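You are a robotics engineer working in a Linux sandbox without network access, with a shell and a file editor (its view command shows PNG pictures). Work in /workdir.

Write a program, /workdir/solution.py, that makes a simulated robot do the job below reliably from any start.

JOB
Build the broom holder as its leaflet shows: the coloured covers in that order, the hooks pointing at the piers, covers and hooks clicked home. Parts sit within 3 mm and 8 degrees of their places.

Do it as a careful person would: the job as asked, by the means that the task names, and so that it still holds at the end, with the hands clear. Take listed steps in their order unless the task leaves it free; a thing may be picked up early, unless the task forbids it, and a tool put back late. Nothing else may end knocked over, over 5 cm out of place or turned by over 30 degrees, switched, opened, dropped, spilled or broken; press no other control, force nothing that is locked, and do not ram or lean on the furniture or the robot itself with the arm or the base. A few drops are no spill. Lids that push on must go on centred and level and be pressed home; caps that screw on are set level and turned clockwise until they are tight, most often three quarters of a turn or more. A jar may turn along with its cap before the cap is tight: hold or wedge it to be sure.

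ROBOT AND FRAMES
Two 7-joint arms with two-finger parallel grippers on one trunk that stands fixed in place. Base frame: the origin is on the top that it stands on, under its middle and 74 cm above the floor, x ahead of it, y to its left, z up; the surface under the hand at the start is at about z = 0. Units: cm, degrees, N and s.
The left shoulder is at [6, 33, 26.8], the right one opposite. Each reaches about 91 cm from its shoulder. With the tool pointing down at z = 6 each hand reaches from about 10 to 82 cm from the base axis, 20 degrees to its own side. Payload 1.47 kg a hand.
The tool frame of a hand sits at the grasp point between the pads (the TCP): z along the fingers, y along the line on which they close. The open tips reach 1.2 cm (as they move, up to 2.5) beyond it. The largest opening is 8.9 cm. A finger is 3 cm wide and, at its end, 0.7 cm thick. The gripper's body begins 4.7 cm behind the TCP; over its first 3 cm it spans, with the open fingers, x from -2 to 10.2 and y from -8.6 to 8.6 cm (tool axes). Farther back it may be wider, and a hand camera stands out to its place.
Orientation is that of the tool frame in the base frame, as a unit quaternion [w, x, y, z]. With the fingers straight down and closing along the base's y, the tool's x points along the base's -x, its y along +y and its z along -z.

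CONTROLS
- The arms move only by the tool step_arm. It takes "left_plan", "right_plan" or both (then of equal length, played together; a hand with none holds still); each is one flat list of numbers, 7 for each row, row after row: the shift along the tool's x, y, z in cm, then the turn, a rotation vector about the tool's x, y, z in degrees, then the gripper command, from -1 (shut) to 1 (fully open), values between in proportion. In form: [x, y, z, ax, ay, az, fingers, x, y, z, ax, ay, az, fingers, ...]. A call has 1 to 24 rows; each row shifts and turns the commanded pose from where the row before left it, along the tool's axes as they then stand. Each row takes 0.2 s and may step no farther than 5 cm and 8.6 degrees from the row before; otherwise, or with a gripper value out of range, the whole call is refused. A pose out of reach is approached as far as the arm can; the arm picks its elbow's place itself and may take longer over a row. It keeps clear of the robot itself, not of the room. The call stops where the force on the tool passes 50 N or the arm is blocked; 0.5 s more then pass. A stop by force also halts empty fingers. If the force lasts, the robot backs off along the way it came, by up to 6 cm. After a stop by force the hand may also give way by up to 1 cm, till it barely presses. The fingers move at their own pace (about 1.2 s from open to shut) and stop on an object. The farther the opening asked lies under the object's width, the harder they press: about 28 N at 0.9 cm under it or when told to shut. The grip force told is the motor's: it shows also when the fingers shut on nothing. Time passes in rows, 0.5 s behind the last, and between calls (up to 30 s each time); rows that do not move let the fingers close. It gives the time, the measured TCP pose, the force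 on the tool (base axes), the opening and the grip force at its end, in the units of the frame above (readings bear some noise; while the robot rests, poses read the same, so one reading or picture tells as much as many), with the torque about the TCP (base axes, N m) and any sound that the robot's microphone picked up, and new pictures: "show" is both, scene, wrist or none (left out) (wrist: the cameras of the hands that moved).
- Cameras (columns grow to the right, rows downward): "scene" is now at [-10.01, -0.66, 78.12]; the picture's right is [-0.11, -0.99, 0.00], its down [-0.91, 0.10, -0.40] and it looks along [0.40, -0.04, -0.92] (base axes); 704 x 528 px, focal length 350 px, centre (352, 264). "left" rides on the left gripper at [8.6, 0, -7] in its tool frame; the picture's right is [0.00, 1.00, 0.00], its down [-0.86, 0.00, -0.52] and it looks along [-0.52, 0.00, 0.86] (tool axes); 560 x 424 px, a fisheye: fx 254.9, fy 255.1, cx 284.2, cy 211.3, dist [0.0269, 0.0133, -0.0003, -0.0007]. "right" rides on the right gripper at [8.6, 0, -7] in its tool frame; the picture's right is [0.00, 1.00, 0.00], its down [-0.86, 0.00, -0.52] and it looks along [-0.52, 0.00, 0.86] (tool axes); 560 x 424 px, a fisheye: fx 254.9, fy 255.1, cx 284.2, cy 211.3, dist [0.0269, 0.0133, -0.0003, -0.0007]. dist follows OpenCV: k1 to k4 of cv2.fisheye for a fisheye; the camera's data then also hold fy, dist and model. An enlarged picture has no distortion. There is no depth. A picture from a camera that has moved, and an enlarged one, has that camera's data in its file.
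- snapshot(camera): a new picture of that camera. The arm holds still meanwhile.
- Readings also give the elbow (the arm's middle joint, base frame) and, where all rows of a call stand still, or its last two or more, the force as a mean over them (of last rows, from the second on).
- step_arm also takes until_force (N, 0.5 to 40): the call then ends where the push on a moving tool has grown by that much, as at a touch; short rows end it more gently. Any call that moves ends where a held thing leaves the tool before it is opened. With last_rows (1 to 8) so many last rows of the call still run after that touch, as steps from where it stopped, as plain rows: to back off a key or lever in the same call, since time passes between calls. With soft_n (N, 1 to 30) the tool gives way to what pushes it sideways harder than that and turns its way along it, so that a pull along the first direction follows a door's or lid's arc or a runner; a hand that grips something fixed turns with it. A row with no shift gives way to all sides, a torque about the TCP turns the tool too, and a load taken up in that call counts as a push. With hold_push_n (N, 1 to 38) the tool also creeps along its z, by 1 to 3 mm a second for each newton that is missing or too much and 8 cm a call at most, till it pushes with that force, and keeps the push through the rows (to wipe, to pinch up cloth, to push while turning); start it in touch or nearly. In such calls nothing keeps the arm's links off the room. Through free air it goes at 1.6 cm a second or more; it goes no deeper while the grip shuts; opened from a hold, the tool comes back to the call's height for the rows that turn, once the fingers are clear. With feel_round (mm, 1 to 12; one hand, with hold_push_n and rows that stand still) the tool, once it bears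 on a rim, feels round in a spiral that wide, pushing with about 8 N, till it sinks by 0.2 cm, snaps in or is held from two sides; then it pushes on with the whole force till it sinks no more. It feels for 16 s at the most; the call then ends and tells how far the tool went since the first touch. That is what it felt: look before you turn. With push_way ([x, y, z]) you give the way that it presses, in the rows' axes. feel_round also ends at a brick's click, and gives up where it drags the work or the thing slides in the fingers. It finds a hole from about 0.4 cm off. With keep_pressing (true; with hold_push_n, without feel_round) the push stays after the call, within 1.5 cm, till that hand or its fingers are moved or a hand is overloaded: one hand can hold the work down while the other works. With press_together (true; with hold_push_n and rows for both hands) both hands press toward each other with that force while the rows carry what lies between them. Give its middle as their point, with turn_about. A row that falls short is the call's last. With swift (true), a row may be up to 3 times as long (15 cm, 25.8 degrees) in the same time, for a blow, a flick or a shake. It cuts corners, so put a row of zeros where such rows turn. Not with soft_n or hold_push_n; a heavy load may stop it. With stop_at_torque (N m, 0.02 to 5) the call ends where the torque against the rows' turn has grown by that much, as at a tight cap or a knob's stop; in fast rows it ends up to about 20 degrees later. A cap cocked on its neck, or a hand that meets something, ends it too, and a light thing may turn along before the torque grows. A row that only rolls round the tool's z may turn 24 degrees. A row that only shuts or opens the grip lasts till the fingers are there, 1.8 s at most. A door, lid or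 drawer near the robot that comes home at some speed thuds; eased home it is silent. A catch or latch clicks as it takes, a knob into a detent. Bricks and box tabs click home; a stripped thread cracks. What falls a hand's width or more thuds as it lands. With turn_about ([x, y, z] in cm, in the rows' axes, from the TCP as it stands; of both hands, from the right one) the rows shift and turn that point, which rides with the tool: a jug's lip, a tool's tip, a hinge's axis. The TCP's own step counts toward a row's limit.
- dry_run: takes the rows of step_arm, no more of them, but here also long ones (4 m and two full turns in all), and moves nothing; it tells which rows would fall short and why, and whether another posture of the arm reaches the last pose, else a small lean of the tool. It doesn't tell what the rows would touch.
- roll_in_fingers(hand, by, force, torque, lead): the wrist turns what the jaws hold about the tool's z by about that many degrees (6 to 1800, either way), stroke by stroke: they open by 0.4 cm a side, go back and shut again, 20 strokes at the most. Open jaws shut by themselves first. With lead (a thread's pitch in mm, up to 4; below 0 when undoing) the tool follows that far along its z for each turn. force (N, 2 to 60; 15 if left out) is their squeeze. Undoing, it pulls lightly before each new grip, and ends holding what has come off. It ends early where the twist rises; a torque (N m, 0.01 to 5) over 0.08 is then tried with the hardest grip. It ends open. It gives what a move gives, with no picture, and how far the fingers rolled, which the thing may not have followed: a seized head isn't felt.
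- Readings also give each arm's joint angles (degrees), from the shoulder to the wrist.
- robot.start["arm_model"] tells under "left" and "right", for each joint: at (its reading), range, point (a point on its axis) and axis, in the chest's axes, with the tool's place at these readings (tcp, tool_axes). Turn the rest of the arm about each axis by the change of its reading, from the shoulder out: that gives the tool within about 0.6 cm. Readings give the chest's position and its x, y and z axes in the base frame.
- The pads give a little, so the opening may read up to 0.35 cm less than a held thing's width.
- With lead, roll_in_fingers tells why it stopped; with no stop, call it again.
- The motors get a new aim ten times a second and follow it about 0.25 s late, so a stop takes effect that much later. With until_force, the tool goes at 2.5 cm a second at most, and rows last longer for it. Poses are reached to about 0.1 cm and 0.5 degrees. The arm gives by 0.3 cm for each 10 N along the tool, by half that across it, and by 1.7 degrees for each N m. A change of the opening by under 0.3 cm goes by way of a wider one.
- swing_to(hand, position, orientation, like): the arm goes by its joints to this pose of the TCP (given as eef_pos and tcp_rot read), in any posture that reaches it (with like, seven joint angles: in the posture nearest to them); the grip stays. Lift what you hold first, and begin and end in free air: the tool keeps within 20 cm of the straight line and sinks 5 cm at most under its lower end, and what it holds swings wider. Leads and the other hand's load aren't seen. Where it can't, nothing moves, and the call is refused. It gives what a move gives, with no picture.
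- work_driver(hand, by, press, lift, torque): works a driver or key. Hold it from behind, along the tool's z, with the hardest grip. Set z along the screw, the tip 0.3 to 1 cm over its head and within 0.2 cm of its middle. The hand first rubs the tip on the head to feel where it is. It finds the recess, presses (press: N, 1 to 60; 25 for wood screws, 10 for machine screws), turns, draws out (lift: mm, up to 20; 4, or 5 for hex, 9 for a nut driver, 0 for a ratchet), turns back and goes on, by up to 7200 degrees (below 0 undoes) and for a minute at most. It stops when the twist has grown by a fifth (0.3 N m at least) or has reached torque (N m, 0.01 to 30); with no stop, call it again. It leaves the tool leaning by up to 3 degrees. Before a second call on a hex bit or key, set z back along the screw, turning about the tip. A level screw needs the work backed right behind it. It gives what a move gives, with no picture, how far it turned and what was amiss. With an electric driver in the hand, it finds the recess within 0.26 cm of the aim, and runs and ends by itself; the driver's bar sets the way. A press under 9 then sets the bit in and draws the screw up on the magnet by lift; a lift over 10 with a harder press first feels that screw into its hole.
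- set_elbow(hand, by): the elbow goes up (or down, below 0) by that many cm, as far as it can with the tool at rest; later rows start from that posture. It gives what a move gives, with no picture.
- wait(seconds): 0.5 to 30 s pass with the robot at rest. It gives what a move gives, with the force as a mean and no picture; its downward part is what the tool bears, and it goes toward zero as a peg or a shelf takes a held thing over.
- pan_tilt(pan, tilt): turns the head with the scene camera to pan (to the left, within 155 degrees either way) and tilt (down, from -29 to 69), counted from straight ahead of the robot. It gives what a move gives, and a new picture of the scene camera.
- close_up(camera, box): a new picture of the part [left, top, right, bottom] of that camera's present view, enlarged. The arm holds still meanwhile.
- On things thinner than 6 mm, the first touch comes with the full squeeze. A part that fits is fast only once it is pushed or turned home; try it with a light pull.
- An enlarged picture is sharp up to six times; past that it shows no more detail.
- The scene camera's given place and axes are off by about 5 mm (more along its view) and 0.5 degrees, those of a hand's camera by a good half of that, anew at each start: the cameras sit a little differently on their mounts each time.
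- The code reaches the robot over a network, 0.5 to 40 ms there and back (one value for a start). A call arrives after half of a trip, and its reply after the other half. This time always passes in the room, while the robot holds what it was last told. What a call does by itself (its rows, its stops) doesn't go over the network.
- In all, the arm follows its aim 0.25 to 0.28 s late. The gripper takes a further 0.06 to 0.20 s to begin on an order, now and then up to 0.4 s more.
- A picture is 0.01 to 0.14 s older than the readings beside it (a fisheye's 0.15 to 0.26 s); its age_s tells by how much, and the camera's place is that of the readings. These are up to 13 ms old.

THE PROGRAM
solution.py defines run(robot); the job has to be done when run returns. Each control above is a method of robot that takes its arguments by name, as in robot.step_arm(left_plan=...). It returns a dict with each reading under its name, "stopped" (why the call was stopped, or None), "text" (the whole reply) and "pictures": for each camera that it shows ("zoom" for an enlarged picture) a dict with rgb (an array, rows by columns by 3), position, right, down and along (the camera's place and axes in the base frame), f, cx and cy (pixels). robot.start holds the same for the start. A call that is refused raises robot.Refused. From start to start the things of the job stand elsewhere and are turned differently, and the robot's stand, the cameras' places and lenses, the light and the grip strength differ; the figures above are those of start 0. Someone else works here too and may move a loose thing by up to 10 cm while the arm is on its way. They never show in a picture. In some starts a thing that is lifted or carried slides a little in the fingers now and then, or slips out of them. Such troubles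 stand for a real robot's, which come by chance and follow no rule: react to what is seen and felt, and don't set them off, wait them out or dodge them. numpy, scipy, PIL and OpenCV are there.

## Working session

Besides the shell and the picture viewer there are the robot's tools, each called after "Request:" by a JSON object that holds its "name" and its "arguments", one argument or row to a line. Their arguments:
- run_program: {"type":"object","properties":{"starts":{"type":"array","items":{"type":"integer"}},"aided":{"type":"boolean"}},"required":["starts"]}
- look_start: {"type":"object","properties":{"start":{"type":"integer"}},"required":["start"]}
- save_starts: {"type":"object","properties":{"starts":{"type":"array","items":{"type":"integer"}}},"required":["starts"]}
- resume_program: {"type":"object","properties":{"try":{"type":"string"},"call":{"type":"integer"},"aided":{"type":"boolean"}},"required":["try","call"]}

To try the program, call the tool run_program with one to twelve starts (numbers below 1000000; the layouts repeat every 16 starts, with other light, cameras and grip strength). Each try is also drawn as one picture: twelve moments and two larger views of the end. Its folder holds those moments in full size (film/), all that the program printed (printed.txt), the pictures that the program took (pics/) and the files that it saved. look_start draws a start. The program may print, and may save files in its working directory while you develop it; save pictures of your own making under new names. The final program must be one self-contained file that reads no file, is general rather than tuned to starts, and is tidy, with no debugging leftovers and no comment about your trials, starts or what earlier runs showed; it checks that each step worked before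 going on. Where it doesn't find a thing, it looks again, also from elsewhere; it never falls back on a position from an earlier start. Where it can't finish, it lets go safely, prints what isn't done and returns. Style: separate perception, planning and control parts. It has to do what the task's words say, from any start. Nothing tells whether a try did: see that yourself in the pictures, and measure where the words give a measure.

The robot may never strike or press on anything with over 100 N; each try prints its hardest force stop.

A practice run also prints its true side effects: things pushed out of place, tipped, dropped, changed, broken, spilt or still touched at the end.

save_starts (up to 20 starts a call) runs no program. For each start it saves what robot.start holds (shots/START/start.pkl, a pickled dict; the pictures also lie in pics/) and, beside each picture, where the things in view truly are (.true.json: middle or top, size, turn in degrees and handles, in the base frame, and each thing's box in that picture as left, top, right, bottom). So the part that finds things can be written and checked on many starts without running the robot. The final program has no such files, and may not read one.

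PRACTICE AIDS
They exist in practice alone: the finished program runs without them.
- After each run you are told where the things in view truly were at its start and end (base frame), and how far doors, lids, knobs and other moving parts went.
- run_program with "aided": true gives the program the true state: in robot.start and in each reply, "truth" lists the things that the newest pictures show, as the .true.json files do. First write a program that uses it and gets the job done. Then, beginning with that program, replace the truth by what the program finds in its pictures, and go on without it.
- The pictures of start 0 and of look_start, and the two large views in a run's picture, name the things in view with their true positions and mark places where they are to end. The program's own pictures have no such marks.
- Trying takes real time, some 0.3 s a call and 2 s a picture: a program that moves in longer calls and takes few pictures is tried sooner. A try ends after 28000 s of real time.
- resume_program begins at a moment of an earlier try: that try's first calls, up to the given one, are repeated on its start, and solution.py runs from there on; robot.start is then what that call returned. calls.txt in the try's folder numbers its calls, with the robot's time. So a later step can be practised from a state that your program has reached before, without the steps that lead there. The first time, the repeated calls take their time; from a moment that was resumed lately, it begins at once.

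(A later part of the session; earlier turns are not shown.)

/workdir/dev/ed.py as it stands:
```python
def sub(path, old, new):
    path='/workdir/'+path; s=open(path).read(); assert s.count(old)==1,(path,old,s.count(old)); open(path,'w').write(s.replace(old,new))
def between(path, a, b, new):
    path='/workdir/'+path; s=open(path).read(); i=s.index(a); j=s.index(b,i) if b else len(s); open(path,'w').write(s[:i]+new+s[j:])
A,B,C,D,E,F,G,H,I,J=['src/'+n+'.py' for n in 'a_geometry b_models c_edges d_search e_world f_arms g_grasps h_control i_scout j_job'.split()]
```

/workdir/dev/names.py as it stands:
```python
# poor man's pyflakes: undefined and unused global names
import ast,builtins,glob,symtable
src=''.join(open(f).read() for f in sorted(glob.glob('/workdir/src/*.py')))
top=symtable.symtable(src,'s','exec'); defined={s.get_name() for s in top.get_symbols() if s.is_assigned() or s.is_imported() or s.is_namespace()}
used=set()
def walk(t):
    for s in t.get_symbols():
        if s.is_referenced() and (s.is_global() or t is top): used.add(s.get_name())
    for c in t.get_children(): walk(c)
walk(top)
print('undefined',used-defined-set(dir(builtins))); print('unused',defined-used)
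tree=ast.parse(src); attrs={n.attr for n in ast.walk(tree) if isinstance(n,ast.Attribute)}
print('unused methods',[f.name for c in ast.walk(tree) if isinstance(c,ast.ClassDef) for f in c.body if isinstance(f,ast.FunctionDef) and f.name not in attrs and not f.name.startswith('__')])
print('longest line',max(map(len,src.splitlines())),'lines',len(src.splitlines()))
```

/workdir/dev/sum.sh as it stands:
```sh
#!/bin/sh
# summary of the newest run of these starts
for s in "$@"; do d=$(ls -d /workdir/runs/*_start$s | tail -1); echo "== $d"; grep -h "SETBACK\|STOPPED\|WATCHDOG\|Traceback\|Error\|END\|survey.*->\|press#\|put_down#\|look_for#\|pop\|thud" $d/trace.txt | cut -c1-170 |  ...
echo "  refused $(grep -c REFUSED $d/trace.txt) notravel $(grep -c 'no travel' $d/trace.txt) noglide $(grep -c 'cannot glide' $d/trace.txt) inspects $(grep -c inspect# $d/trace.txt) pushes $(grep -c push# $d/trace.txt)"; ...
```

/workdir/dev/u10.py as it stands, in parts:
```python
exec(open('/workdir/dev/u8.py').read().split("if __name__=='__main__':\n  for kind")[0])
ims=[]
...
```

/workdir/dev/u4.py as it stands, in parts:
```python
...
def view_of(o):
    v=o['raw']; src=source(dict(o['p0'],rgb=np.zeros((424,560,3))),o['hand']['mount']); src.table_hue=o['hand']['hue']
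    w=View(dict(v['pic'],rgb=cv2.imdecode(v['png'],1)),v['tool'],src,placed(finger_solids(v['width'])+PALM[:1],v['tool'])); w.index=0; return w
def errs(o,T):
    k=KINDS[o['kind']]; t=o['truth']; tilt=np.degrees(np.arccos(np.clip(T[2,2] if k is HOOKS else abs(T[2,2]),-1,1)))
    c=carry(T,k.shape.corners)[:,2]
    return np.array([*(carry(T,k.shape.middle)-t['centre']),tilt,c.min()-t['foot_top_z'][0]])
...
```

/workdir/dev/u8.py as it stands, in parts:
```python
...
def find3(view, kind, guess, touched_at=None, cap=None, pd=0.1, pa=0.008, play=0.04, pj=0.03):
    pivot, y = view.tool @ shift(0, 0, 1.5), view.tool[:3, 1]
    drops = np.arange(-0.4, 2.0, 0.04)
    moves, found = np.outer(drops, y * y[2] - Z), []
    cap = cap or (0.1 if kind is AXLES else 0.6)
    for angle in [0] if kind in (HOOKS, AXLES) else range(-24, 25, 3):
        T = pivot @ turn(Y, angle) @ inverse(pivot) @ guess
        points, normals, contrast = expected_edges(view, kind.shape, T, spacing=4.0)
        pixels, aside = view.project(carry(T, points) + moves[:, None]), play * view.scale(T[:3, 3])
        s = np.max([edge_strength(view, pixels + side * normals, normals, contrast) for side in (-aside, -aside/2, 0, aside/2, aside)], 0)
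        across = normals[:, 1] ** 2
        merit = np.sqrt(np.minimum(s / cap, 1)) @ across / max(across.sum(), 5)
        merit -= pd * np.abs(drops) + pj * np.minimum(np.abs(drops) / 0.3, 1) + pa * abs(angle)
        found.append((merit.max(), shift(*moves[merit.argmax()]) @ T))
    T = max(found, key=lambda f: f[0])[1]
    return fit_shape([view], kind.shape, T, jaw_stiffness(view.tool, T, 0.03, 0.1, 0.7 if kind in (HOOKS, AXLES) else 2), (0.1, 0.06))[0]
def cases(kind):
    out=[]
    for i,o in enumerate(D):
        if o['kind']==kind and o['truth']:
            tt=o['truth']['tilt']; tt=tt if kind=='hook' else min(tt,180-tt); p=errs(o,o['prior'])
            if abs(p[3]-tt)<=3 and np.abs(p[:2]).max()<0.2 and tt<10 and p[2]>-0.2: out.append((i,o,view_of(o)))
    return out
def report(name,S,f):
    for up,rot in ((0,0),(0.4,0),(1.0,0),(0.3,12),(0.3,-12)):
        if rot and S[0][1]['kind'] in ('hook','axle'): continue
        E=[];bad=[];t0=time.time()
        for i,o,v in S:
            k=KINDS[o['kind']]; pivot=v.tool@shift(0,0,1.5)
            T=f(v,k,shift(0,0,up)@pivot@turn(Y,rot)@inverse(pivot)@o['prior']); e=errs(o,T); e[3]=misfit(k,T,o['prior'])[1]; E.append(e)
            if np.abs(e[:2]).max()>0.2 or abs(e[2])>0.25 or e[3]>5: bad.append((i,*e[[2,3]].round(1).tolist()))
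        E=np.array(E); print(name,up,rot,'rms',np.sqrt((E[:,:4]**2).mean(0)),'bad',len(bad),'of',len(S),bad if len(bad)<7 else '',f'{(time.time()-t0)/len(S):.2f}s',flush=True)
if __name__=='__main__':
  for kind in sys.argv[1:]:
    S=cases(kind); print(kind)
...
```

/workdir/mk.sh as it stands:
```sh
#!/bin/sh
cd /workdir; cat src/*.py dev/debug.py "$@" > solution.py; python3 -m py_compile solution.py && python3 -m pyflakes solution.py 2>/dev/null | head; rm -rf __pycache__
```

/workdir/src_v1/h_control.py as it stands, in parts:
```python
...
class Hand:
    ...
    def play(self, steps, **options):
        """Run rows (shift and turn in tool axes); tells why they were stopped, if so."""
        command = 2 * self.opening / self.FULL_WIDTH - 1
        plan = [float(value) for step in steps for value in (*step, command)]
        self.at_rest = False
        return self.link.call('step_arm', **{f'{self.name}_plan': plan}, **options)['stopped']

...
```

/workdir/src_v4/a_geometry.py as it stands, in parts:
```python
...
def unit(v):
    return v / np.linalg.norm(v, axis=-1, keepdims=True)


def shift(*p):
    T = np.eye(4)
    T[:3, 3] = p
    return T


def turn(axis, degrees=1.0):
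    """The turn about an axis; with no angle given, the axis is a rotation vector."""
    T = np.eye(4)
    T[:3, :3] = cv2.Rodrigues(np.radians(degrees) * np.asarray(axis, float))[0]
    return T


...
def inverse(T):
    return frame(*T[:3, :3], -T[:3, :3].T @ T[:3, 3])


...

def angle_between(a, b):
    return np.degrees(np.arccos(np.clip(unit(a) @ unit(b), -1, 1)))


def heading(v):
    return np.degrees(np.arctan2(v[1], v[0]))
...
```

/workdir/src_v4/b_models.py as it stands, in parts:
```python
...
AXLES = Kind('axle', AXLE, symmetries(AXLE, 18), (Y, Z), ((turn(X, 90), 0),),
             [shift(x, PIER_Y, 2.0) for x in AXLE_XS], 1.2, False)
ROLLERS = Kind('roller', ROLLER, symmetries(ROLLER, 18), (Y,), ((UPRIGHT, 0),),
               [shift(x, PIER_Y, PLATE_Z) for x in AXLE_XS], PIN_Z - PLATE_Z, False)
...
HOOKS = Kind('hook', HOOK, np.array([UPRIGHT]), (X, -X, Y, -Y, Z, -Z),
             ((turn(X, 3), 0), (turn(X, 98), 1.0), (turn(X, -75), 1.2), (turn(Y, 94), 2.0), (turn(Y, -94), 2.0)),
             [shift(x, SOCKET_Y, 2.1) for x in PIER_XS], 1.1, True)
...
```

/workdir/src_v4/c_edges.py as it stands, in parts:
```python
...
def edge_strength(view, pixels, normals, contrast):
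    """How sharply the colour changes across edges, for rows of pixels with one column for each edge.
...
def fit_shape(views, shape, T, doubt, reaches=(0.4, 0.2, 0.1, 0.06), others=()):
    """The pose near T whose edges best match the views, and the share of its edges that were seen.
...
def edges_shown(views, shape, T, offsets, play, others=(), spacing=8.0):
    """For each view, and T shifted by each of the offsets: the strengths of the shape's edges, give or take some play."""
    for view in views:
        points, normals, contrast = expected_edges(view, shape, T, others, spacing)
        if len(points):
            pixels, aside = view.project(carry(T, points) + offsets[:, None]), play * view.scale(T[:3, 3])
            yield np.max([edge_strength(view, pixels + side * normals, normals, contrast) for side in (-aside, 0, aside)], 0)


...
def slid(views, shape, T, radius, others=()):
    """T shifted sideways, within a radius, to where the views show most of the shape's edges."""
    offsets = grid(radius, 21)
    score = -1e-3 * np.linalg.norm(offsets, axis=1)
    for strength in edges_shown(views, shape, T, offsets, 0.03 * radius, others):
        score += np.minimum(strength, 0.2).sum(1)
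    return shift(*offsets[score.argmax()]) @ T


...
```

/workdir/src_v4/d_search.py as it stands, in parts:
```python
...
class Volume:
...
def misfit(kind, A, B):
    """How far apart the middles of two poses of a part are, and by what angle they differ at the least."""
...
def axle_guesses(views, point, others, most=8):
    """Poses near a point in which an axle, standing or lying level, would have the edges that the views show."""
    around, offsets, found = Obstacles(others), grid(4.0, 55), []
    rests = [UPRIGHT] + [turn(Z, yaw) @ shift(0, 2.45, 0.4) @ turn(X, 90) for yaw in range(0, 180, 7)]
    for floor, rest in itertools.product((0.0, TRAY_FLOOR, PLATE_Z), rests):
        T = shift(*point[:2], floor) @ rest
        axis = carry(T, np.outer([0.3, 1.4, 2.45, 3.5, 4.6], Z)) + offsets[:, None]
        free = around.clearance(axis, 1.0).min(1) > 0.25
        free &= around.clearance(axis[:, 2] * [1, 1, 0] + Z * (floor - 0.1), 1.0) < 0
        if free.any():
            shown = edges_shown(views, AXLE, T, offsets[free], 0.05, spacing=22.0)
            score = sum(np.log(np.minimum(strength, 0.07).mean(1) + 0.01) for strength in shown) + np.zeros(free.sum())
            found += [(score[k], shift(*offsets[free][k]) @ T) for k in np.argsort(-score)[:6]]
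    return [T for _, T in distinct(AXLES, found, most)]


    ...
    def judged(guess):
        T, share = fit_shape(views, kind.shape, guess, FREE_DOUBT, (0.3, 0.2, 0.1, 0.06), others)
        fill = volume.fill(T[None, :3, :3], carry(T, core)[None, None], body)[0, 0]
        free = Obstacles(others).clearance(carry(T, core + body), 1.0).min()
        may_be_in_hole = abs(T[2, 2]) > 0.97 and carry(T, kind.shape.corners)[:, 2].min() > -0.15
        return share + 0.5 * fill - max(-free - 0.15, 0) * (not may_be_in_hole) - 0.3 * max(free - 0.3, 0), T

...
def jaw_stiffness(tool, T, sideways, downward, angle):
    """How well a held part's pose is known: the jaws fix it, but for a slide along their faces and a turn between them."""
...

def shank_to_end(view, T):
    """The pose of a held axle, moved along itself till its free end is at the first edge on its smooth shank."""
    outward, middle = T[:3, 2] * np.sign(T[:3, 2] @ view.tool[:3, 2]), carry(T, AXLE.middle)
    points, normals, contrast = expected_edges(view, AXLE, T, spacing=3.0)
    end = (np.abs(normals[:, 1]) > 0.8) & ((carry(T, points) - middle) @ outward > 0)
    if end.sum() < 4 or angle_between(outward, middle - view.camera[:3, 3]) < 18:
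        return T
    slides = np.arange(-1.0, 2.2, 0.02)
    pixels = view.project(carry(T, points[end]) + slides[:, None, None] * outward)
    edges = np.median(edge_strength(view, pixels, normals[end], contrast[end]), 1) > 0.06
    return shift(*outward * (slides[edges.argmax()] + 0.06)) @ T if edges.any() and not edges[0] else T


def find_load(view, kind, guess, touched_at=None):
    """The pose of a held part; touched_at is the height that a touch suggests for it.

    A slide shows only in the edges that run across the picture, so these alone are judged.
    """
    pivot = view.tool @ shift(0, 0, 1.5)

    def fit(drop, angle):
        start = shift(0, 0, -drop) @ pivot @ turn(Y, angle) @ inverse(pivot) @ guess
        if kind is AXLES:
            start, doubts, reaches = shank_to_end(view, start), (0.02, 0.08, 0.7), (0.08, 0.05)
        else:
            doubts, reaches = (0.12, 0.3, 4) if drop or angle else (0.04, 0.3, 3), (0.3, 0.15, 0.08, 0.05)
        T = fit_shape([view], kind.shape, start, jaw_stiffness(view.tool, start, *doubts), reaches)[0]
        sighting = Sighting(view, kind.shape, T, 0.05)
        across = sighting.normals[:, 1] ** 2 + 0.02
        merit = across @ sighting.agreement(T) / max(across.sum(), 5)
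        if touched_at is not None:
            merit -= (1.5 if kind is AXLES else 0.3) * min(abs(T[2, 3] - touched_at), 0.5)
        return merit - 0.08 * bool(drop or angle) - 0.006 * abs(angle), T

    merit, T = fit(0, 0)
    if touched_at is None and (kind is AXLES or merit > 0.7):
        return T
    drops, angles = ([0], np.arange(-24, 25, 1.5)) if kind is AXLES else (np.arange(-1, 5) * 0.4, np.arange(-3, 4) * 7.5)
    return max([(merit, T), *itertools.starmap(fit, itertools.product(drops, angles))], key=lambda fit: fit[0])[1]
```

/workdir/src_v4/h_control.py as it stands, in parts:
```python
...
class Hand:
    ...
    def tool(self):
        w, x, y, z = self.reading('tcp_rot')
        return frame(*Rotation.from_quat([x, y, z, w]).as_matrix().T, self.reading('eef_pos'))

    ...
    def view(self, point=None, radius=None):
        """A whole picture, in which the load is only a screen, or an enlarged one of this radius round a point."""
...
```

View /workdir/pics/a.png

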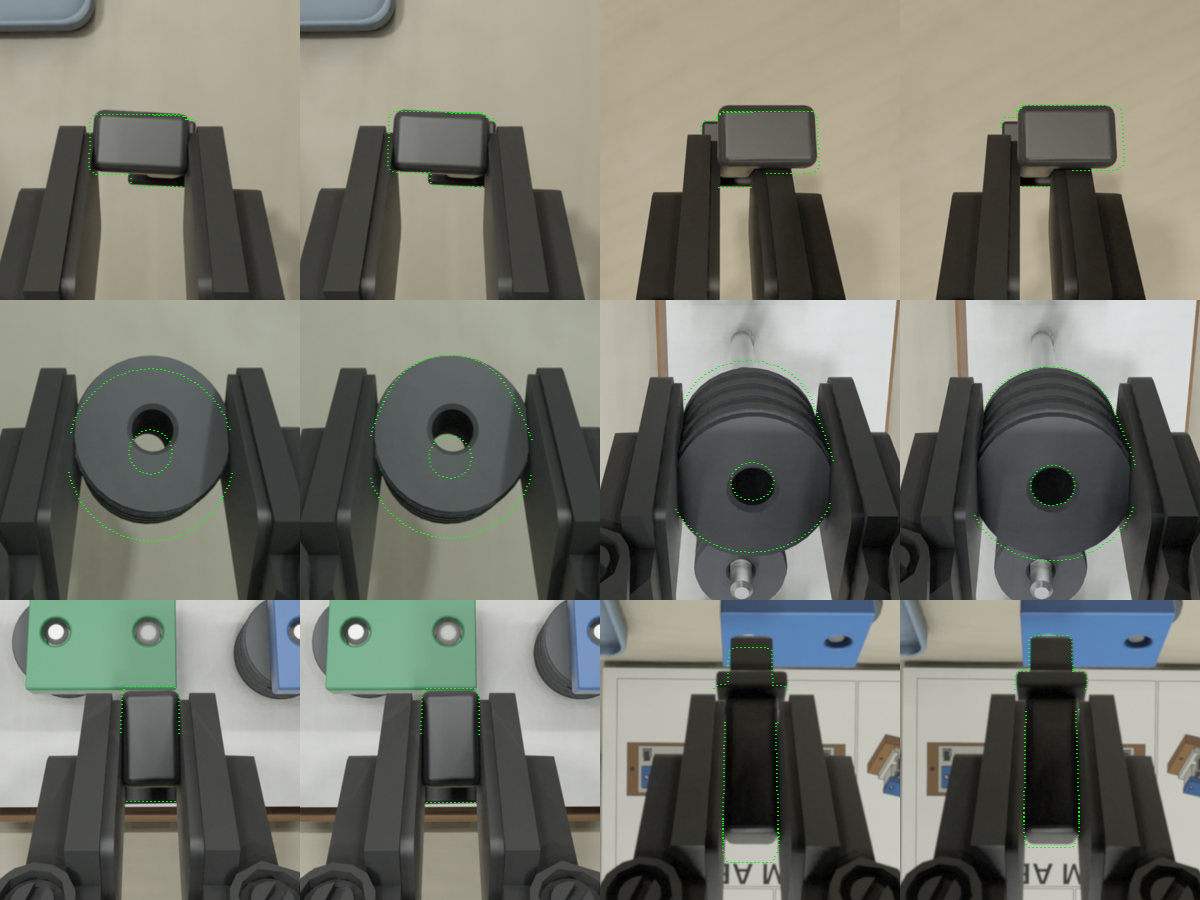

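```bash
cd /workdir && cp -r src src_v5 && python3 - <<'EOF'
exec(open('/workdir/dev/ed.py').read())
sub(B,"((turn(X, 3), 0), (turn(X, 98)","((turn(X, -1.5), 0), (turn(X, 98)")
s=open(D).read()
s=s[:s.index("def shank_to_end")]+'''def find_load(view, kind, guess, touched_at=None):
    """The pose of a part that may have slid in the fingers; touched_at is the height that a touch suggests for it.

    A slide shows only in the edges that run across the picture, so these alone are judged.  Of a slender part they
    tell no more than how far it has dropped, unless a touch tells that.
    """
    pivot, (x, y, _) = view.tool @ shift(0, 0, 1.5), view.tool[:3, :3].T
    slender = kind in (AXLES, HOOKS)
    down = y * y[2] - Z
    drops, asides = np.mgrid[-0.4:2.0:0.05, -0.45:0.5:0.075].reshape(2, -1)
    drops, asides = (values[np.abs(asides) < (0.01 if slender else 1)] for values in (drops, asides))
    moves = np.outer(drops, down) + np.outer(asides, np.cross(y, down))
    costs = 0.06 * np.abs(drops) + 0.1 * np.minimum(np.abs(drops), 0.3) + 0.3 * np.abs(asides)
    plain, found = 0.06 if kind is AXLES else 0.6, []
    for angle in [0] if slender and touched_at is None else range(-24, 25, 3):
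        T = pivot @ turn(Y, angle) @ inverse(pivot) @ guess
        for strength, normals in edges_shown([view], kind.shape, T, moves, 0.03, spacing=5.0):
            across = normals[:, 1] ** 2
            merits = np.sqrt(np.minimum(strength / plain, 1)) @ across / max(across.sum(), 5) - costs - 0.01 * abs(angle)
            if touched_at is not None:
                merits -= np.clip(np.abs(T[2, 3] + moves[:, 2] - touched_at), 0.1, 0.6)
            found.append((merits.max(), shift(*moves[merits.argmax()]) @ T))
    T = max(found, key=lambda fit: fit[0], default=(0, guess))[1]
    return fit_shape([view], kind.shape, T, jaw_stiffness(view.tool, T, 0.03, 0.1, 0.7 if slender else 2), (0.1, 0.06))[0]
'''
s=s.replace("pivot, (x, y, _) = view.tool @ shift(0, 0, 1.5), view.tool[:3, :3].T","pivot, y = view.tool @ shift(0, 0, 1.5), view.tool[:3, 1]")
s=s.replace("for strength in shown) + np.zeros","for strength, _ in shown) + np.zeros")
open(D,'w').write(s)
sub(C,'''    """For each view, and T shifted by each of the offsets: the strengths of the shape's edges, give or take some play."""''',
'''    """For each view: the strengths of the shape's edges with T shifted by each offset, give or take a play, and their normals."""''')
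sub(C,'''            yield np.max([edge_strength(view, pixels + side * normals, normals, contrast) for side in (-aside, 0, aside)], 0)''',
'''            strengths = [edge_strength(view, pixels + side * normals, normals, contrast) for side in (-aside, 0, aside)]
            yield np.max(strengths, 0), normals''')
sub(C,"for strength in edges_shown(views, shape, T, offsets, 0.03 * radius, others):","for strength, _ in edges_shown(views, shape, T, offsets, 0.03 * radius, others):")
EOF
grep -n "edges_shown" src/*.py
cat > dev/u11.py <<'EOF'
exec(open('/workdir/dev/u8.py').read().split("if __name__=='__main__':\n  for kind")[0])
def report(name,S,tests):
    for up,rot,touch in tests:
        E=[];bad=[];t0=time.time()
        for i,o,v in S:
            k=KINDS[o['kind']]; pivot=v.tool@shift(0,0,1.5); z=o['prior'][2,3]-errs(o,o['prior'])[2]+np.random.default_rng(i).normal()*0.08
            T=find_load(v,k,shift(0,0,up)@pivot@turn(Y,rot)@inverse(pivot)@o['prior'],z if touch else None); e=errs(o,T); e[3]=misfit(k,T,o['prior'])[1]; E.append(e)
            if np.abs(e[:2]).max()>0.2 or abs(e[2])>0.25 or e[3]>5: bad.append((i,*e[[2,3]].round(1).tolist()))
        E=np.array(E); print(name,up,rot,touch,'rms',np.sqrt((E[:,:4]**2).mean(0)),'bad',len(bad),'of',len(S),bad if len(bad)<7 else '',f'{(time.time()-t0)/len(S):.2f}s',flush=True)
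for kind in ('hook','axle'): report(kind,cases(kind),((0,0,0),(0.4,0,0),(0,0,1),(1,0,1),(0,12,1),(0,-12,1)))
for kind in ('roller','cover'): report(kind,cases(kind)[::2],((0,0,0),(0.5,0,0),(0.3,12,0)))
for i in (420,159):
    o=D[i]; print(errs(o,find_load(view_of(o),ROLLERS,o['prior'])),o['truth']['tilt'])
EOF
timeout 570 python3 dev/u11.py
```

```text
src/c_edges.py:203:def edges_shown(views, shape, T, offsets, play, others=(), spacing=8.0):
src/c_edges.py:221:    for strength, _ in edges_shown(views, shape, T, offsets, 0.03 * radius, others):
src/d_search.py:333:            shown = edges_shown(views, AXLE, T, offsets[free], 0.05, spacing=22.0)
src/d_search.py:398:        for strength, normals in edges_shown([view], kind.shape, T, moves, 0.03, spacing=5.0):
hook 0 0 0 rms [0.068 0.046 0.105 0.209] bad 3 of 106 [(382, -0.3, 0.2), (431, 0.4, 0.2), (523, 0.4, 0.1)] 0.01s
hook 0.4 0 0 rms [0.067 0.047 0.138 0.211] bad 7 of 106  0.01s
hook 0 0 1 rms [0.065 0.054 0.083 2.671] bad 8 of 106  0.07s
hook 1 0 1 rms [0.067 0.057 0.091 2.961] bad 8 of 106  0.07s
hook 0 12 1 rms [0.065 0.086 0.082 5.18 ] bad 18 of 106  0.07s
hook 0 -12 1 rms [0.09  0.06  0.1   6.105] bad 30 of 106  0.06s
axle 0 0 0 rms [0.039 0.054 0.044 0.138] bad 0 of 98 [] 0.01s
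axle 0.4 0 0 rms [0.039 0.054 0.049 0.134] bad 0 of 98 [] 0.01s
axle 0 0 1 rms [0.039 0.054 0.05  0.704] bad 0 of 98 [] 0.04s
axle 1 0 1 rms [0.039 0.054 0.053 0.625] bad 1 of 98 [(108, 0.3, 3.0)] 0.04s
axle 0 12 1 rms [0.057 0.087 0.073 5.384] bad 24 of 98  0.05s
axle 0 -12 1 rms [0.063 0.111 0.089 8.914] bad 67 of 98  0.05s
roller 0 0 0 rms [0.038 0.053 0.046 0.497] bad 0 of 44 [] 0.46s
roller 0.5 0 0 rms [0.038 0.054 0.047 0.487] bad 0 of 44 [] 0.48s
roller 0.3 12 0 rms [0.06  0.09  0.09  2.845] bad 3 of 44 [(37, 0.3, 11.5), (375, 0.2, 11.5), (480, -0.2, 8.8)] 0.41s
cover 0 0 0 rms [0.034 0.049 0.057 0.649] bad 0 of 47 [] 0.77s
cover 0.5 0 0 rms [0.034 0.052 0.058 0.655] bad 0 of 47 [] 0.78s
cover 0.3 12 0 rms [0.064 0.066 0.067 1.231] bad 0 of 47 [] 0.83s
[ 0.012 -0.172  0.051  0.016  0.39 ] 12
[ 0.    -0.083  0.146  1.058  0.057] 0
```

```bash
cd /workdir && python3 - <<'EOF'
exec(open('/workdir/dev/ed.py').read())
between(D,"def find_load","    plain, found",'''def find_load(view, kind, guess, touched_at=None):
    """The pose of a part that may have slid in the fingers; touched_at is the height that a touch suggests for it.

    A slide shows only in the edges that run across the picture, so these alone are judged.  Of a slender part they
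    tell just how far it has dropped, or of an axle whose height is known, how it has swung.
    """
    pivot, y = view.tool @ shift(0, 0, 1.5), view.tool[:3, 1]
    slender, down = kind in (AXLES, HOOKS), y * y[2] - Z
    swings = not slender or kind is AXLES and touched_at is not None
    drops, asides = np.array(list(itertools.product(np.arange(-8, 40) / 20, [0] if slender else np.arange(-6, 7) * 0.075))).T
    moves = np.outer(drops, down) + np.outer(asides, np.cross(y, down))
    costs = 0.06 * np.abs(drops) + 0.1 * np.minimum(np.abs(drops), 0.3) + 0.3 * np.abs(asides)
''')
sub(D,"for angle in [0] if slender and touched_at is None else range(-24, 25, 3):","for angle in range(-24, 25, 3) if swings else [0]:")
EOF
sed -n '/^def find_load/,$p' src/d_search.py; python3 dev/names.py; ./mk.sh
```

```text
def find_load(view, kind, guess, touched_at=None):
    """The pose of a part that may have slid in the fingers; touched_at is the height that a touch suggests for it.

    A slide shows only in the edges that run across the picture, so these alone are judged.  Of a slender part they
    tell just how far it has dropped, or of an axle whose height is known, how it has swung.
    """
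    pivot, y = view.tool @ shift(0, 0, 1.5), view.tool[:3, 1]
    slender, down = kind in (AXLES, HOOKS), y * y[2] - Z
    swings = not slender or kind is AXLES and touched_at is not None
    drops, asides = np.array(list(itertools.product(np.arange(-8, 40) / 20, [0] if slender else np.arange(-6, 7) * 0.075))).T
    moves = np.outer(drops, down) + np.outer(asides, np.cross(y, down))
    costs = 0.06 * np.abs(drops) + 0.1 * np.minimum(np.abs(drops), 0.3) + 0.3 * np.abs(asides)
    plain, found = 0.06 if kind is AXLES else 0.6, []
    for angle in range(-24, 25, 3) if swings else [0]:
        T = pivot @ turn(Y, angle) @ inverse(pivot) @ guess
        for strength, normals in edges_shown([view], kind.shape, T, moves, 0.03, spacing=5.0):
            across = normals[:, 1] ** 2
            merits = np.sqrt(np.minimum(strength / plain, 1)) @ across / max(across.sum(), 5) - costs - 0.01 * abs(angle)
            if touched_at is not None:
                merits -= np.clip(np.abs(T[2, 3] + moves[:, 2] - touched_at), 0.1, 0.6)
            found.append((merits.max(), shift(*moves[merits.argmax()]) @ T))
    T = max(found, key=lambda fit: fit[0], default=(0, guess))[1]
    return fit_shape([view], kind.shape, T, jaw_stiffness(view.tool, T, 0.03, 0.1, 0.7 if slender else 2), (0.1, 0.06))[0]
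undefined set()
unused {'angle_between', 'run', 'PIER_Y', 'SOCKET_Y'}
unused methods []
longest line 133 lines 2321
```

```bash
cd /workdir && grep -n "angle_between" src/*.py dev/debug.py; python3 - <<'EOF'
exec(open('/workdir/dev/ed.py').read())
sub(A,'''def angle_between(a, b):
    return np.degrees(np.arccos(np.clip(unit(a) @ unit(b), -1, 1)))


''','')
EOF
python3 dev/names.py; ./mk.sh
```

```text
src/a_geometry.py:58:def angle_between(a, b):
undefined set()
unused {'PIER_Y', 'run', 'SOCKET_Y'}
unused methods []
longest line 133 lines 2317
```

Request:
{"name": "run_program", "arguments": {
  "starts": [240,243,244,245],
  "aided": true
}}

```text
start 240: the program ran to its end; ended at 1326 s after 835 calls; force stops 0; side effects: none; picture: runs/033_start240/film.png
truly, at the start (base frame, cm): holder rail middle [27.2, -5.2, 3.5], turned -91.0 degrees; steel axle middle [18.3, 35.1, 2.9], turned -90.0 degrees; rubber roller middle [4.3, 13.4, 1.4], turned 140.0 degrees; steel axle middle [18.3, 30.7, 2.9], turned -90.0 degrees; rubber roller middle [38.1, 6.4, 1.4], turned 0.0 degrees; steel axle middle [18.3, 26.3, 2.9], turned -90.0 degrees; rubber roller middle [45.0, 25.4, 1.4], turned 67.0 degrees; steel axle middle [18.3, 21.9, 2.9], turned -90.0 degrees; rubber roller middle [37.4, -11.3, 1.4], turned -148.0 degrees; red cover middle [44.7, -40.3, 0.6], turned -168.0 degrees; yellow cover middle [37.3, -32.3, 1.0], turned -90.0 degrees; green cover middle [35.5, -42.0, 1.0], turned 140.0 degrees; blue cover middle [27.4, -29.3, 1.0], turned -90.0 degrees; cloth hook middle [14.6, -28.6, 2.7], turned 1.0 degrees; cloth hook middle [15.6, -37.0, 2.1], turned 0.0 degrees; cloth hook middle [15.7, -44.7, 2.7], turned 75.0 degrees
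truly, at the end (base frame, cm): holder rail middle [27.5, -5.6, 3.5], turned -91.0 degrees; steel axle middle [29.1, 5.4, 4.5], turned -61.0 degrees; rubber roller middle [29.0, -2.7, 4.6], turned 71.0 degrees; steel axle middle [29.0, -2.6, 4.5], turned -163.0 degrees; rubber roller middle [29.1, 5.4, 4.6], turned 90.0 degrees; steel axle middle [28.8, -10.6, 4.5], turned -123.0 degrees; rubber roller middle [28.9, -10.7, 4.6], turned -122.0 degrees; steel axle middle [28.6, -18.6, 4.5], turned -34.0 degrees; rubber roller middle [28.6, -18.6, 4.6], turned 106.0 degrees; red cover middle [29.0, 3.9, 6.6], turned -91.0 degrees; yellow cover middle [28.9, -4.1, 6.6], turned -91.0 degrees; green cover middle [28.8, -12.1, 6.6], turned 89.0 degrees; blue cover middle [28.7, -20.1, 6.6], turned -91.0 degrees; cloth hook middle [25.1, 10.5, 4.4], turned -91.0 degrees; cloth hook middle [24.7, -13.5, 4.4], turned -91.0 degrees; cloth hook middle [24.8, -5.5, 4.4], turned -91.0 degrees
Trying again: the roller was not gripped.
Trying again: the roller slipped out of the fingers.
Trying again: the hook was not gripped.

start 243: the program ran to its end; ended at 1026 s after 629 calls; force stops 0; side effects: none; picture: runs/033_start243/film.png
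truly, at the start (base frame, cm): holder rail middle [27.7, 6.1, 3.5], turned 143.0 degrees; steel axle middle [28.3, 40.1, 2.9], turned -90.0 degrees; rubber roller middle [40.1, 48.2, 1.4], turned -55.0 degrees; steel axle middle [28.3, 35.7, 2.9], turned -90.0 degrees; rubber roller middle [27.1, 45.6, 1.4], turned 127.0 degrees; steel axle middle [28.3, 31.3, 2.9], turned -90.0 degrees; rubber roller middle [41.8, 34.9, 1.8], turned -122.0 degrees; steel axle middle [28.3, 26.9, 2.9], turned -90.0 degrees; rubber roller middle [36.9, 41.4, 1.8], turned 24.0 degrees; red cover middle [46.3, -44.6, 0.6], turned 125.0 degrees; yellow cover middle [47.0, -24.5, 1.0], turned 170.0 degrees; green cover middle [40.3, -35.7, 1.0], turned -90.0 degrees; blue cover middle [40.4, -27.3, 1.0], turned -91.0 degrees; cloth hook middle [28.6, -19.6, 2.3], turned -143.0 degrees; cloth hook middle [16.3, -28.1, 2.3], turned -63.0 degrees; cloth hook middle [25.7, -37.8, 1.2], turned 98.0 degrees
truly, at the end (base frame, cm): holder rail middle [27.9, 6.2, 3.5], turned 143.0 degrees; steel axle middle [29.4, 3.2, 4.5], turned -167.0 degrees; rubber roller middle [35.8, -1.6, 4.6], turned -73.0 degrees; steel axle middle [35.8, -1.6, 4.5], turned -107.0 degrees; rubber roller middle [29.4, 3.3, 4.6], turned 10.0 degrees; steel axle middle [23.1, 8.1, 4.5], turned -107.0 degrees; rubber roller middle [16.7, 12.9, 4.6], turned -141.0 degrees; steel axle middle [16.7, 12.9, 4.5], turned -108.0 degrees; rubber roller middle [23.1, 8.1, 4.6], turned 47.0 degrees; red cover middle [34.6, -0.6, 6.6], turned 143.0 degrees; yellow cover middle [28.2, 4.2, 6.6], turned 143.0 degrees; green cover middle [21.8, 9.0, 6.6], turned -37.0 degrees; blue cover middle [15.5, 13.8, 6.6], turned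 -37.0 degrees; cloth hook middle [23.1, 13.1, 4.4], turned 143.0 degrees; cloth hook middle [42.2, -1.3, 4.4], turned 143.0 degrees; cloth hook middle [16.7, 18.0, 4.4], turned 143.0 degrees

start 244: the program ran to its end; ended at 925 s after 574 calls; force stops 0; side effects: none; picture: runs/033_start244/film.png
truly, at the start (base frame, cm): holder rail middle [27.0, -0.1, 3.5], turned -89.0 degrees; steel axle middle [18.3, 40.1, 2.9], turned -90.0 degrees; rubber roller middle [17.5, 18.6, 1.4], turned -6.0 degrees; steel axle middle [18.3, 35.7, 2.9], turned -90.0 degrees; rubber roller middle [36.9, 1.4, 1.4], turned -94.0 degrees; steel axle middle [18.3, 31.3, 2.9], turned -90.0 degrees; rubber roller middle [36.8, 51.1, 1.4], turned -145.0 degrees; steel axle middle [18.3, 26.9, 2.9], turned -90.0 degrees; rubber roller middle [39.2, 28.4, 1.8], turned 37.0 degrees; red cover middle [37.3, -35.7, 1.0], turned -90.0 degrees; yellow cover middle [37.3, -27.3, 1.0], turned -90.0 degrees; green cover middle [30.3, -35.7, 1.0], turned -90.0 degrees; blue cover middle [28.1, -26.7, 1.0], turned 33.0 degrees; cloth hook middle [16.3, -23.7, 1.5], turned -123.0 degrees; cloth hook middle [10.6, -22.9, 2.3], turned -153.0 degrees; cloth hook middle [19.6, -40.1, 2.7], turned -79.0 degrees
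truly, at the end (base frame, cm): holder rail middle [27.0, -0.3, 3.5], turned -89.0 degrees; steel axle middle [28.6, -13.4, 4.5], turned 161.0 degrees; rubber roller middle [28.4, 2.6, 4.6], turned -10.0 degrees; steel axle middle [28.5, -5.3, 4.5], turned 161.0 degrees; rubber roller middle [28.5, -5.3, 4.6], turned -126.0 degrees; steel axle middle [28.4, 2.6, 4.5], turned -159.0 degrees; rubber roller middle [28.3, 10.7, 4.6], turned 167.0 degrees; steel axle middle [28.2, 10.7, 4.5], turned -141.0 degrees; rubber roller middle [28.6, -13.4, 4.6], turned -53.0 degrees; red cover middle [28.2, 9.2, 6.6], turned -89.0 degrees; yellow cover middle [28.3, 1.2, 6.6], turned -89.0 degrees; green cover middle [28.5, -6.8, 6.6], turned -89.0 degrees; blue cover middle [28.6, -14.8, 6.6], turned 91.0 degrees; cloth hook middle [24.6, -16.4, 4.4], turned -88.0 degrees; cloth hook middle [24.4, -8.4, 4.4], turned -89.0 degrees; cloth hook middle [24.3, -0.4, 4.4], turned -89.0 degrees

start 245: the program ran to its end; ended at 763 s after 489 calls; force stops 0; side effects: none; picture: runs/033_start245/film.png
truly, at the start (base frame, cm): holder rail middle [37.8, -9.0, 3.5], turned -90.0 degrees; steel axle middle [27.3, 29.7, 2.9], turned -90.0 degrees; rubber roller middle [24.3, 8.0, 1.4], turned -140.0 degrees; steel axle middle [27.3, 25.3, 2.9], turned -90.0 degrees; rubber roller middle [46.8, 3.7, 1.4], turned -23.0 degrees; steel axle middle [27.3, 20.9, 2.9], turned -90.0 degrees; rubber roller middle [21.1, 28.9, 1.4], turned -129.0 degrees; steel axle middle [27.2, 16.5, 2.9], turned -90.0 degrees; rubber roller middle [41.7, 31.0, 1.8], turned -132.0 degrees; red cover middle [45.8, -49.7, 1.0], turned 78.0 degrees; yellow cover middle [53.7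, -37.2, 0.6], turned -89.0 degrees; green cover middle [39.9, -46.9, 1.0], turned -91.0 degrees; blue cover middle [38.4, -40.3, 1.0], turned -108.0 degrees; cloth hook middle [26.1, -29.2, 2.3], turned 153.0 degrees; cloth hook middle [17.6, -46.0, 0.8], turned -145.0 degrees; cloth hook middle [25.9, -50.4, 2.7], turned 93.0 degrees
truly, at the end (base frame, cm): holder rail middle [37.8, -9.1, 3.5], turned -90.0 degrees; steel axle middle [39.2, 1.9, 4.5], turned -160.0 degrees; rubber roller middle [39.2, -14.1, 4.6], turned -153.0 degrees; steel axle middle [39.2, -6.1, 4.5], turned -140.0 degrees; rubber roller middle [39.2, -22.2, 4.6], turned -48.0 degrees; steel axle middle [39.2, -14.1, 4.5], turned -140.0 degrees; rubber roller middle [39.2, -6.1, 4.6], turned 140.0 degrees; steel axle middle [39.2, -22.1, 4.5], turned -100.0 degrees; rubber roller middle [39.2, 1.9, 4.6], turned 19.0 degrees; red cover middle [39.2, 0.4, 6.6], turned 90.0 degrees; yellow cover middle [39.2, -7.6, 6.6], turned -90.0 degrees; green cover middle [39.2, -15.6, 6.6], turned -90.0 degrees; blue cover middle [39.2, -23.6, 6.6], turned -90.0 degrees; cloth hook middle [35.1, 6.9, 4.4], turned -91.0 degrees; cloth hook middle [35.2, -25.1, 4.4], turned -93.0 degrees; cloth hook middle [35.2, -17.1, 4.4], turned -90.0 degrees
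```

```bash
cd /workdir; N=40 dev/sum.sh 240 243 244 245
```

```text
== /workdir/runs/033_start240
[ 422 c180 v40] survey#0 -> rail [27.2  -5.21 -0.  ] -91.3 ['red', 'yellow', 'green', 'blue'] {'axle': 4, 'roller': 4, 'cover': 4, 'hook': 5}
[ 642 c291 v59]   pick#51 SETBACK the roller was not gripped [0.92]
[ 642 c291 v59]  fetch#49 SETBACK the roller was not gripped [0.92]
[ 642 c291 v59] look_for#53 roller@[45.  25.3  1.4]
[ 732 c341 v75] survey#55 -> rail [27.21 -5.33 -0.  ] -91.3 ['red', 'yellow', 'green', 'blue'] {'axle': 0, 'roller': 4, 'cover': 4, 'hook': 5}
[ 896 c414 v88]      heard: thud
[ 896 c414 v88]      STOPPED stopped (left hand): the held thing left the tool; the commanded pose is now the measured one swing_to None [ 28.46 -18.33  12.41] F [-0.2, -
[ 897 c415 v88]  bring#91 SETBACK the roller slipped out of the fingers []
[ 897 c415 v88]  insert#90 SETBACK the roller slipped out of the fingers []
[ 897 c415 v88] look_for#92 roller@[ 28.5 -18.4   2.5]
[1007 c471 v104] survey#94 -> rail [27.27 -5.38 -0.  ] -91.2 ['red', 'yellow', 'green', 'blue'] {'axle': 0, 'roller': 1, 'cover': 4, 'hook': 5}
[1418 c642 v133]   pick#167 SETBACK the hook was not gripped [0.79]
[1418 c642 v133]  fetch#165 SETBACK the hook was not gripped [0.79]
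[1418 c642 v133] look_for#169 hook@[ 15.7 -44.7   2.6]
[1538 c690 v142]  put_down#187 right 
[1576 c702 v144] look_for#192 hook@[ 45.  -52.5   2.3]
[1708 c744 v153]  put_down#209 right 
[1738 c752 v154] look_for#212 hook@[ 48.  -39.    2.3]
[1855 c803 v166] END clicks 9 fitted 17 t 1325.6
  refused 32 notravel 8 noglide 0 inspects 10 pushes 18
== /workdir/runs/033_start243
[ 332 c131 v40] survey#0 -> rail [27.69  6.06 -0.  ] 143.0 ['red', 'yellow', 'green', 'blue'] {'axle': 4, 'roller': 4, 'cover': 4, 'hook': 5}
[ 715 c309 v77]      heard: pop
[1052 c454 v105]  put_down#170 right 
[1078 c463 v106] look_for#173 hook@[ 45.  -34.5   2.7]
[1181 c505 v115]  put_down#191 right 
[1202 c513 v116] look_for#194 hook@[ 45.  -34.5   1.1]
[1250 c535 v121]  put_down#201 right 
[1279 c544 v122] look_for#204 hook@[ 45.  -34.5   2.7]
[1331 c564 v127]  put_down#211 right 
[1367 c573 v128] look_for#214 hook@[ 45.  -34.5   2.7]
[1502 c629 v142] END clicks 9 fitted 17 t 1025.8
  refused 0 notravel 0 noglide 0 inspects 9 pushes 20
== /workdir/runs/033_start244
[ 355 c135 v40] survey#0 -> rail [26.95 -0.14 -0.  ] -89.1 ['red', 'yellow', 'green', 'blue'] {'axle': 4, 'roller': 4, 'cover': 4, 'hook': 5}
[1160 c498 v105]  put_down#175 right 
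[1200 c514 v106] look_for#178 hook@[ 34.5 -33.    2.7]
[1300 c560 v118] END clicks 9 fitted 17 t 924.5
  refused 14 notravel 2 noglide 0 inspects 6 pushes 17
== /workdir/runs/033_start245
[ 334 c132 v40] survey#0 -> rail [37.83 -9.02 -0.  ] -90.0 ['red', 'yellow', 'green', 'blue'] {'axle': 4, 'roller': 4, 'cover': 4, 'hook': 5}
[1092 c488 v112] END clicks 9 fitted 17 t 763.1
  refused 1 notravel 0 noglide 0 inspects 5 pushes 17
```

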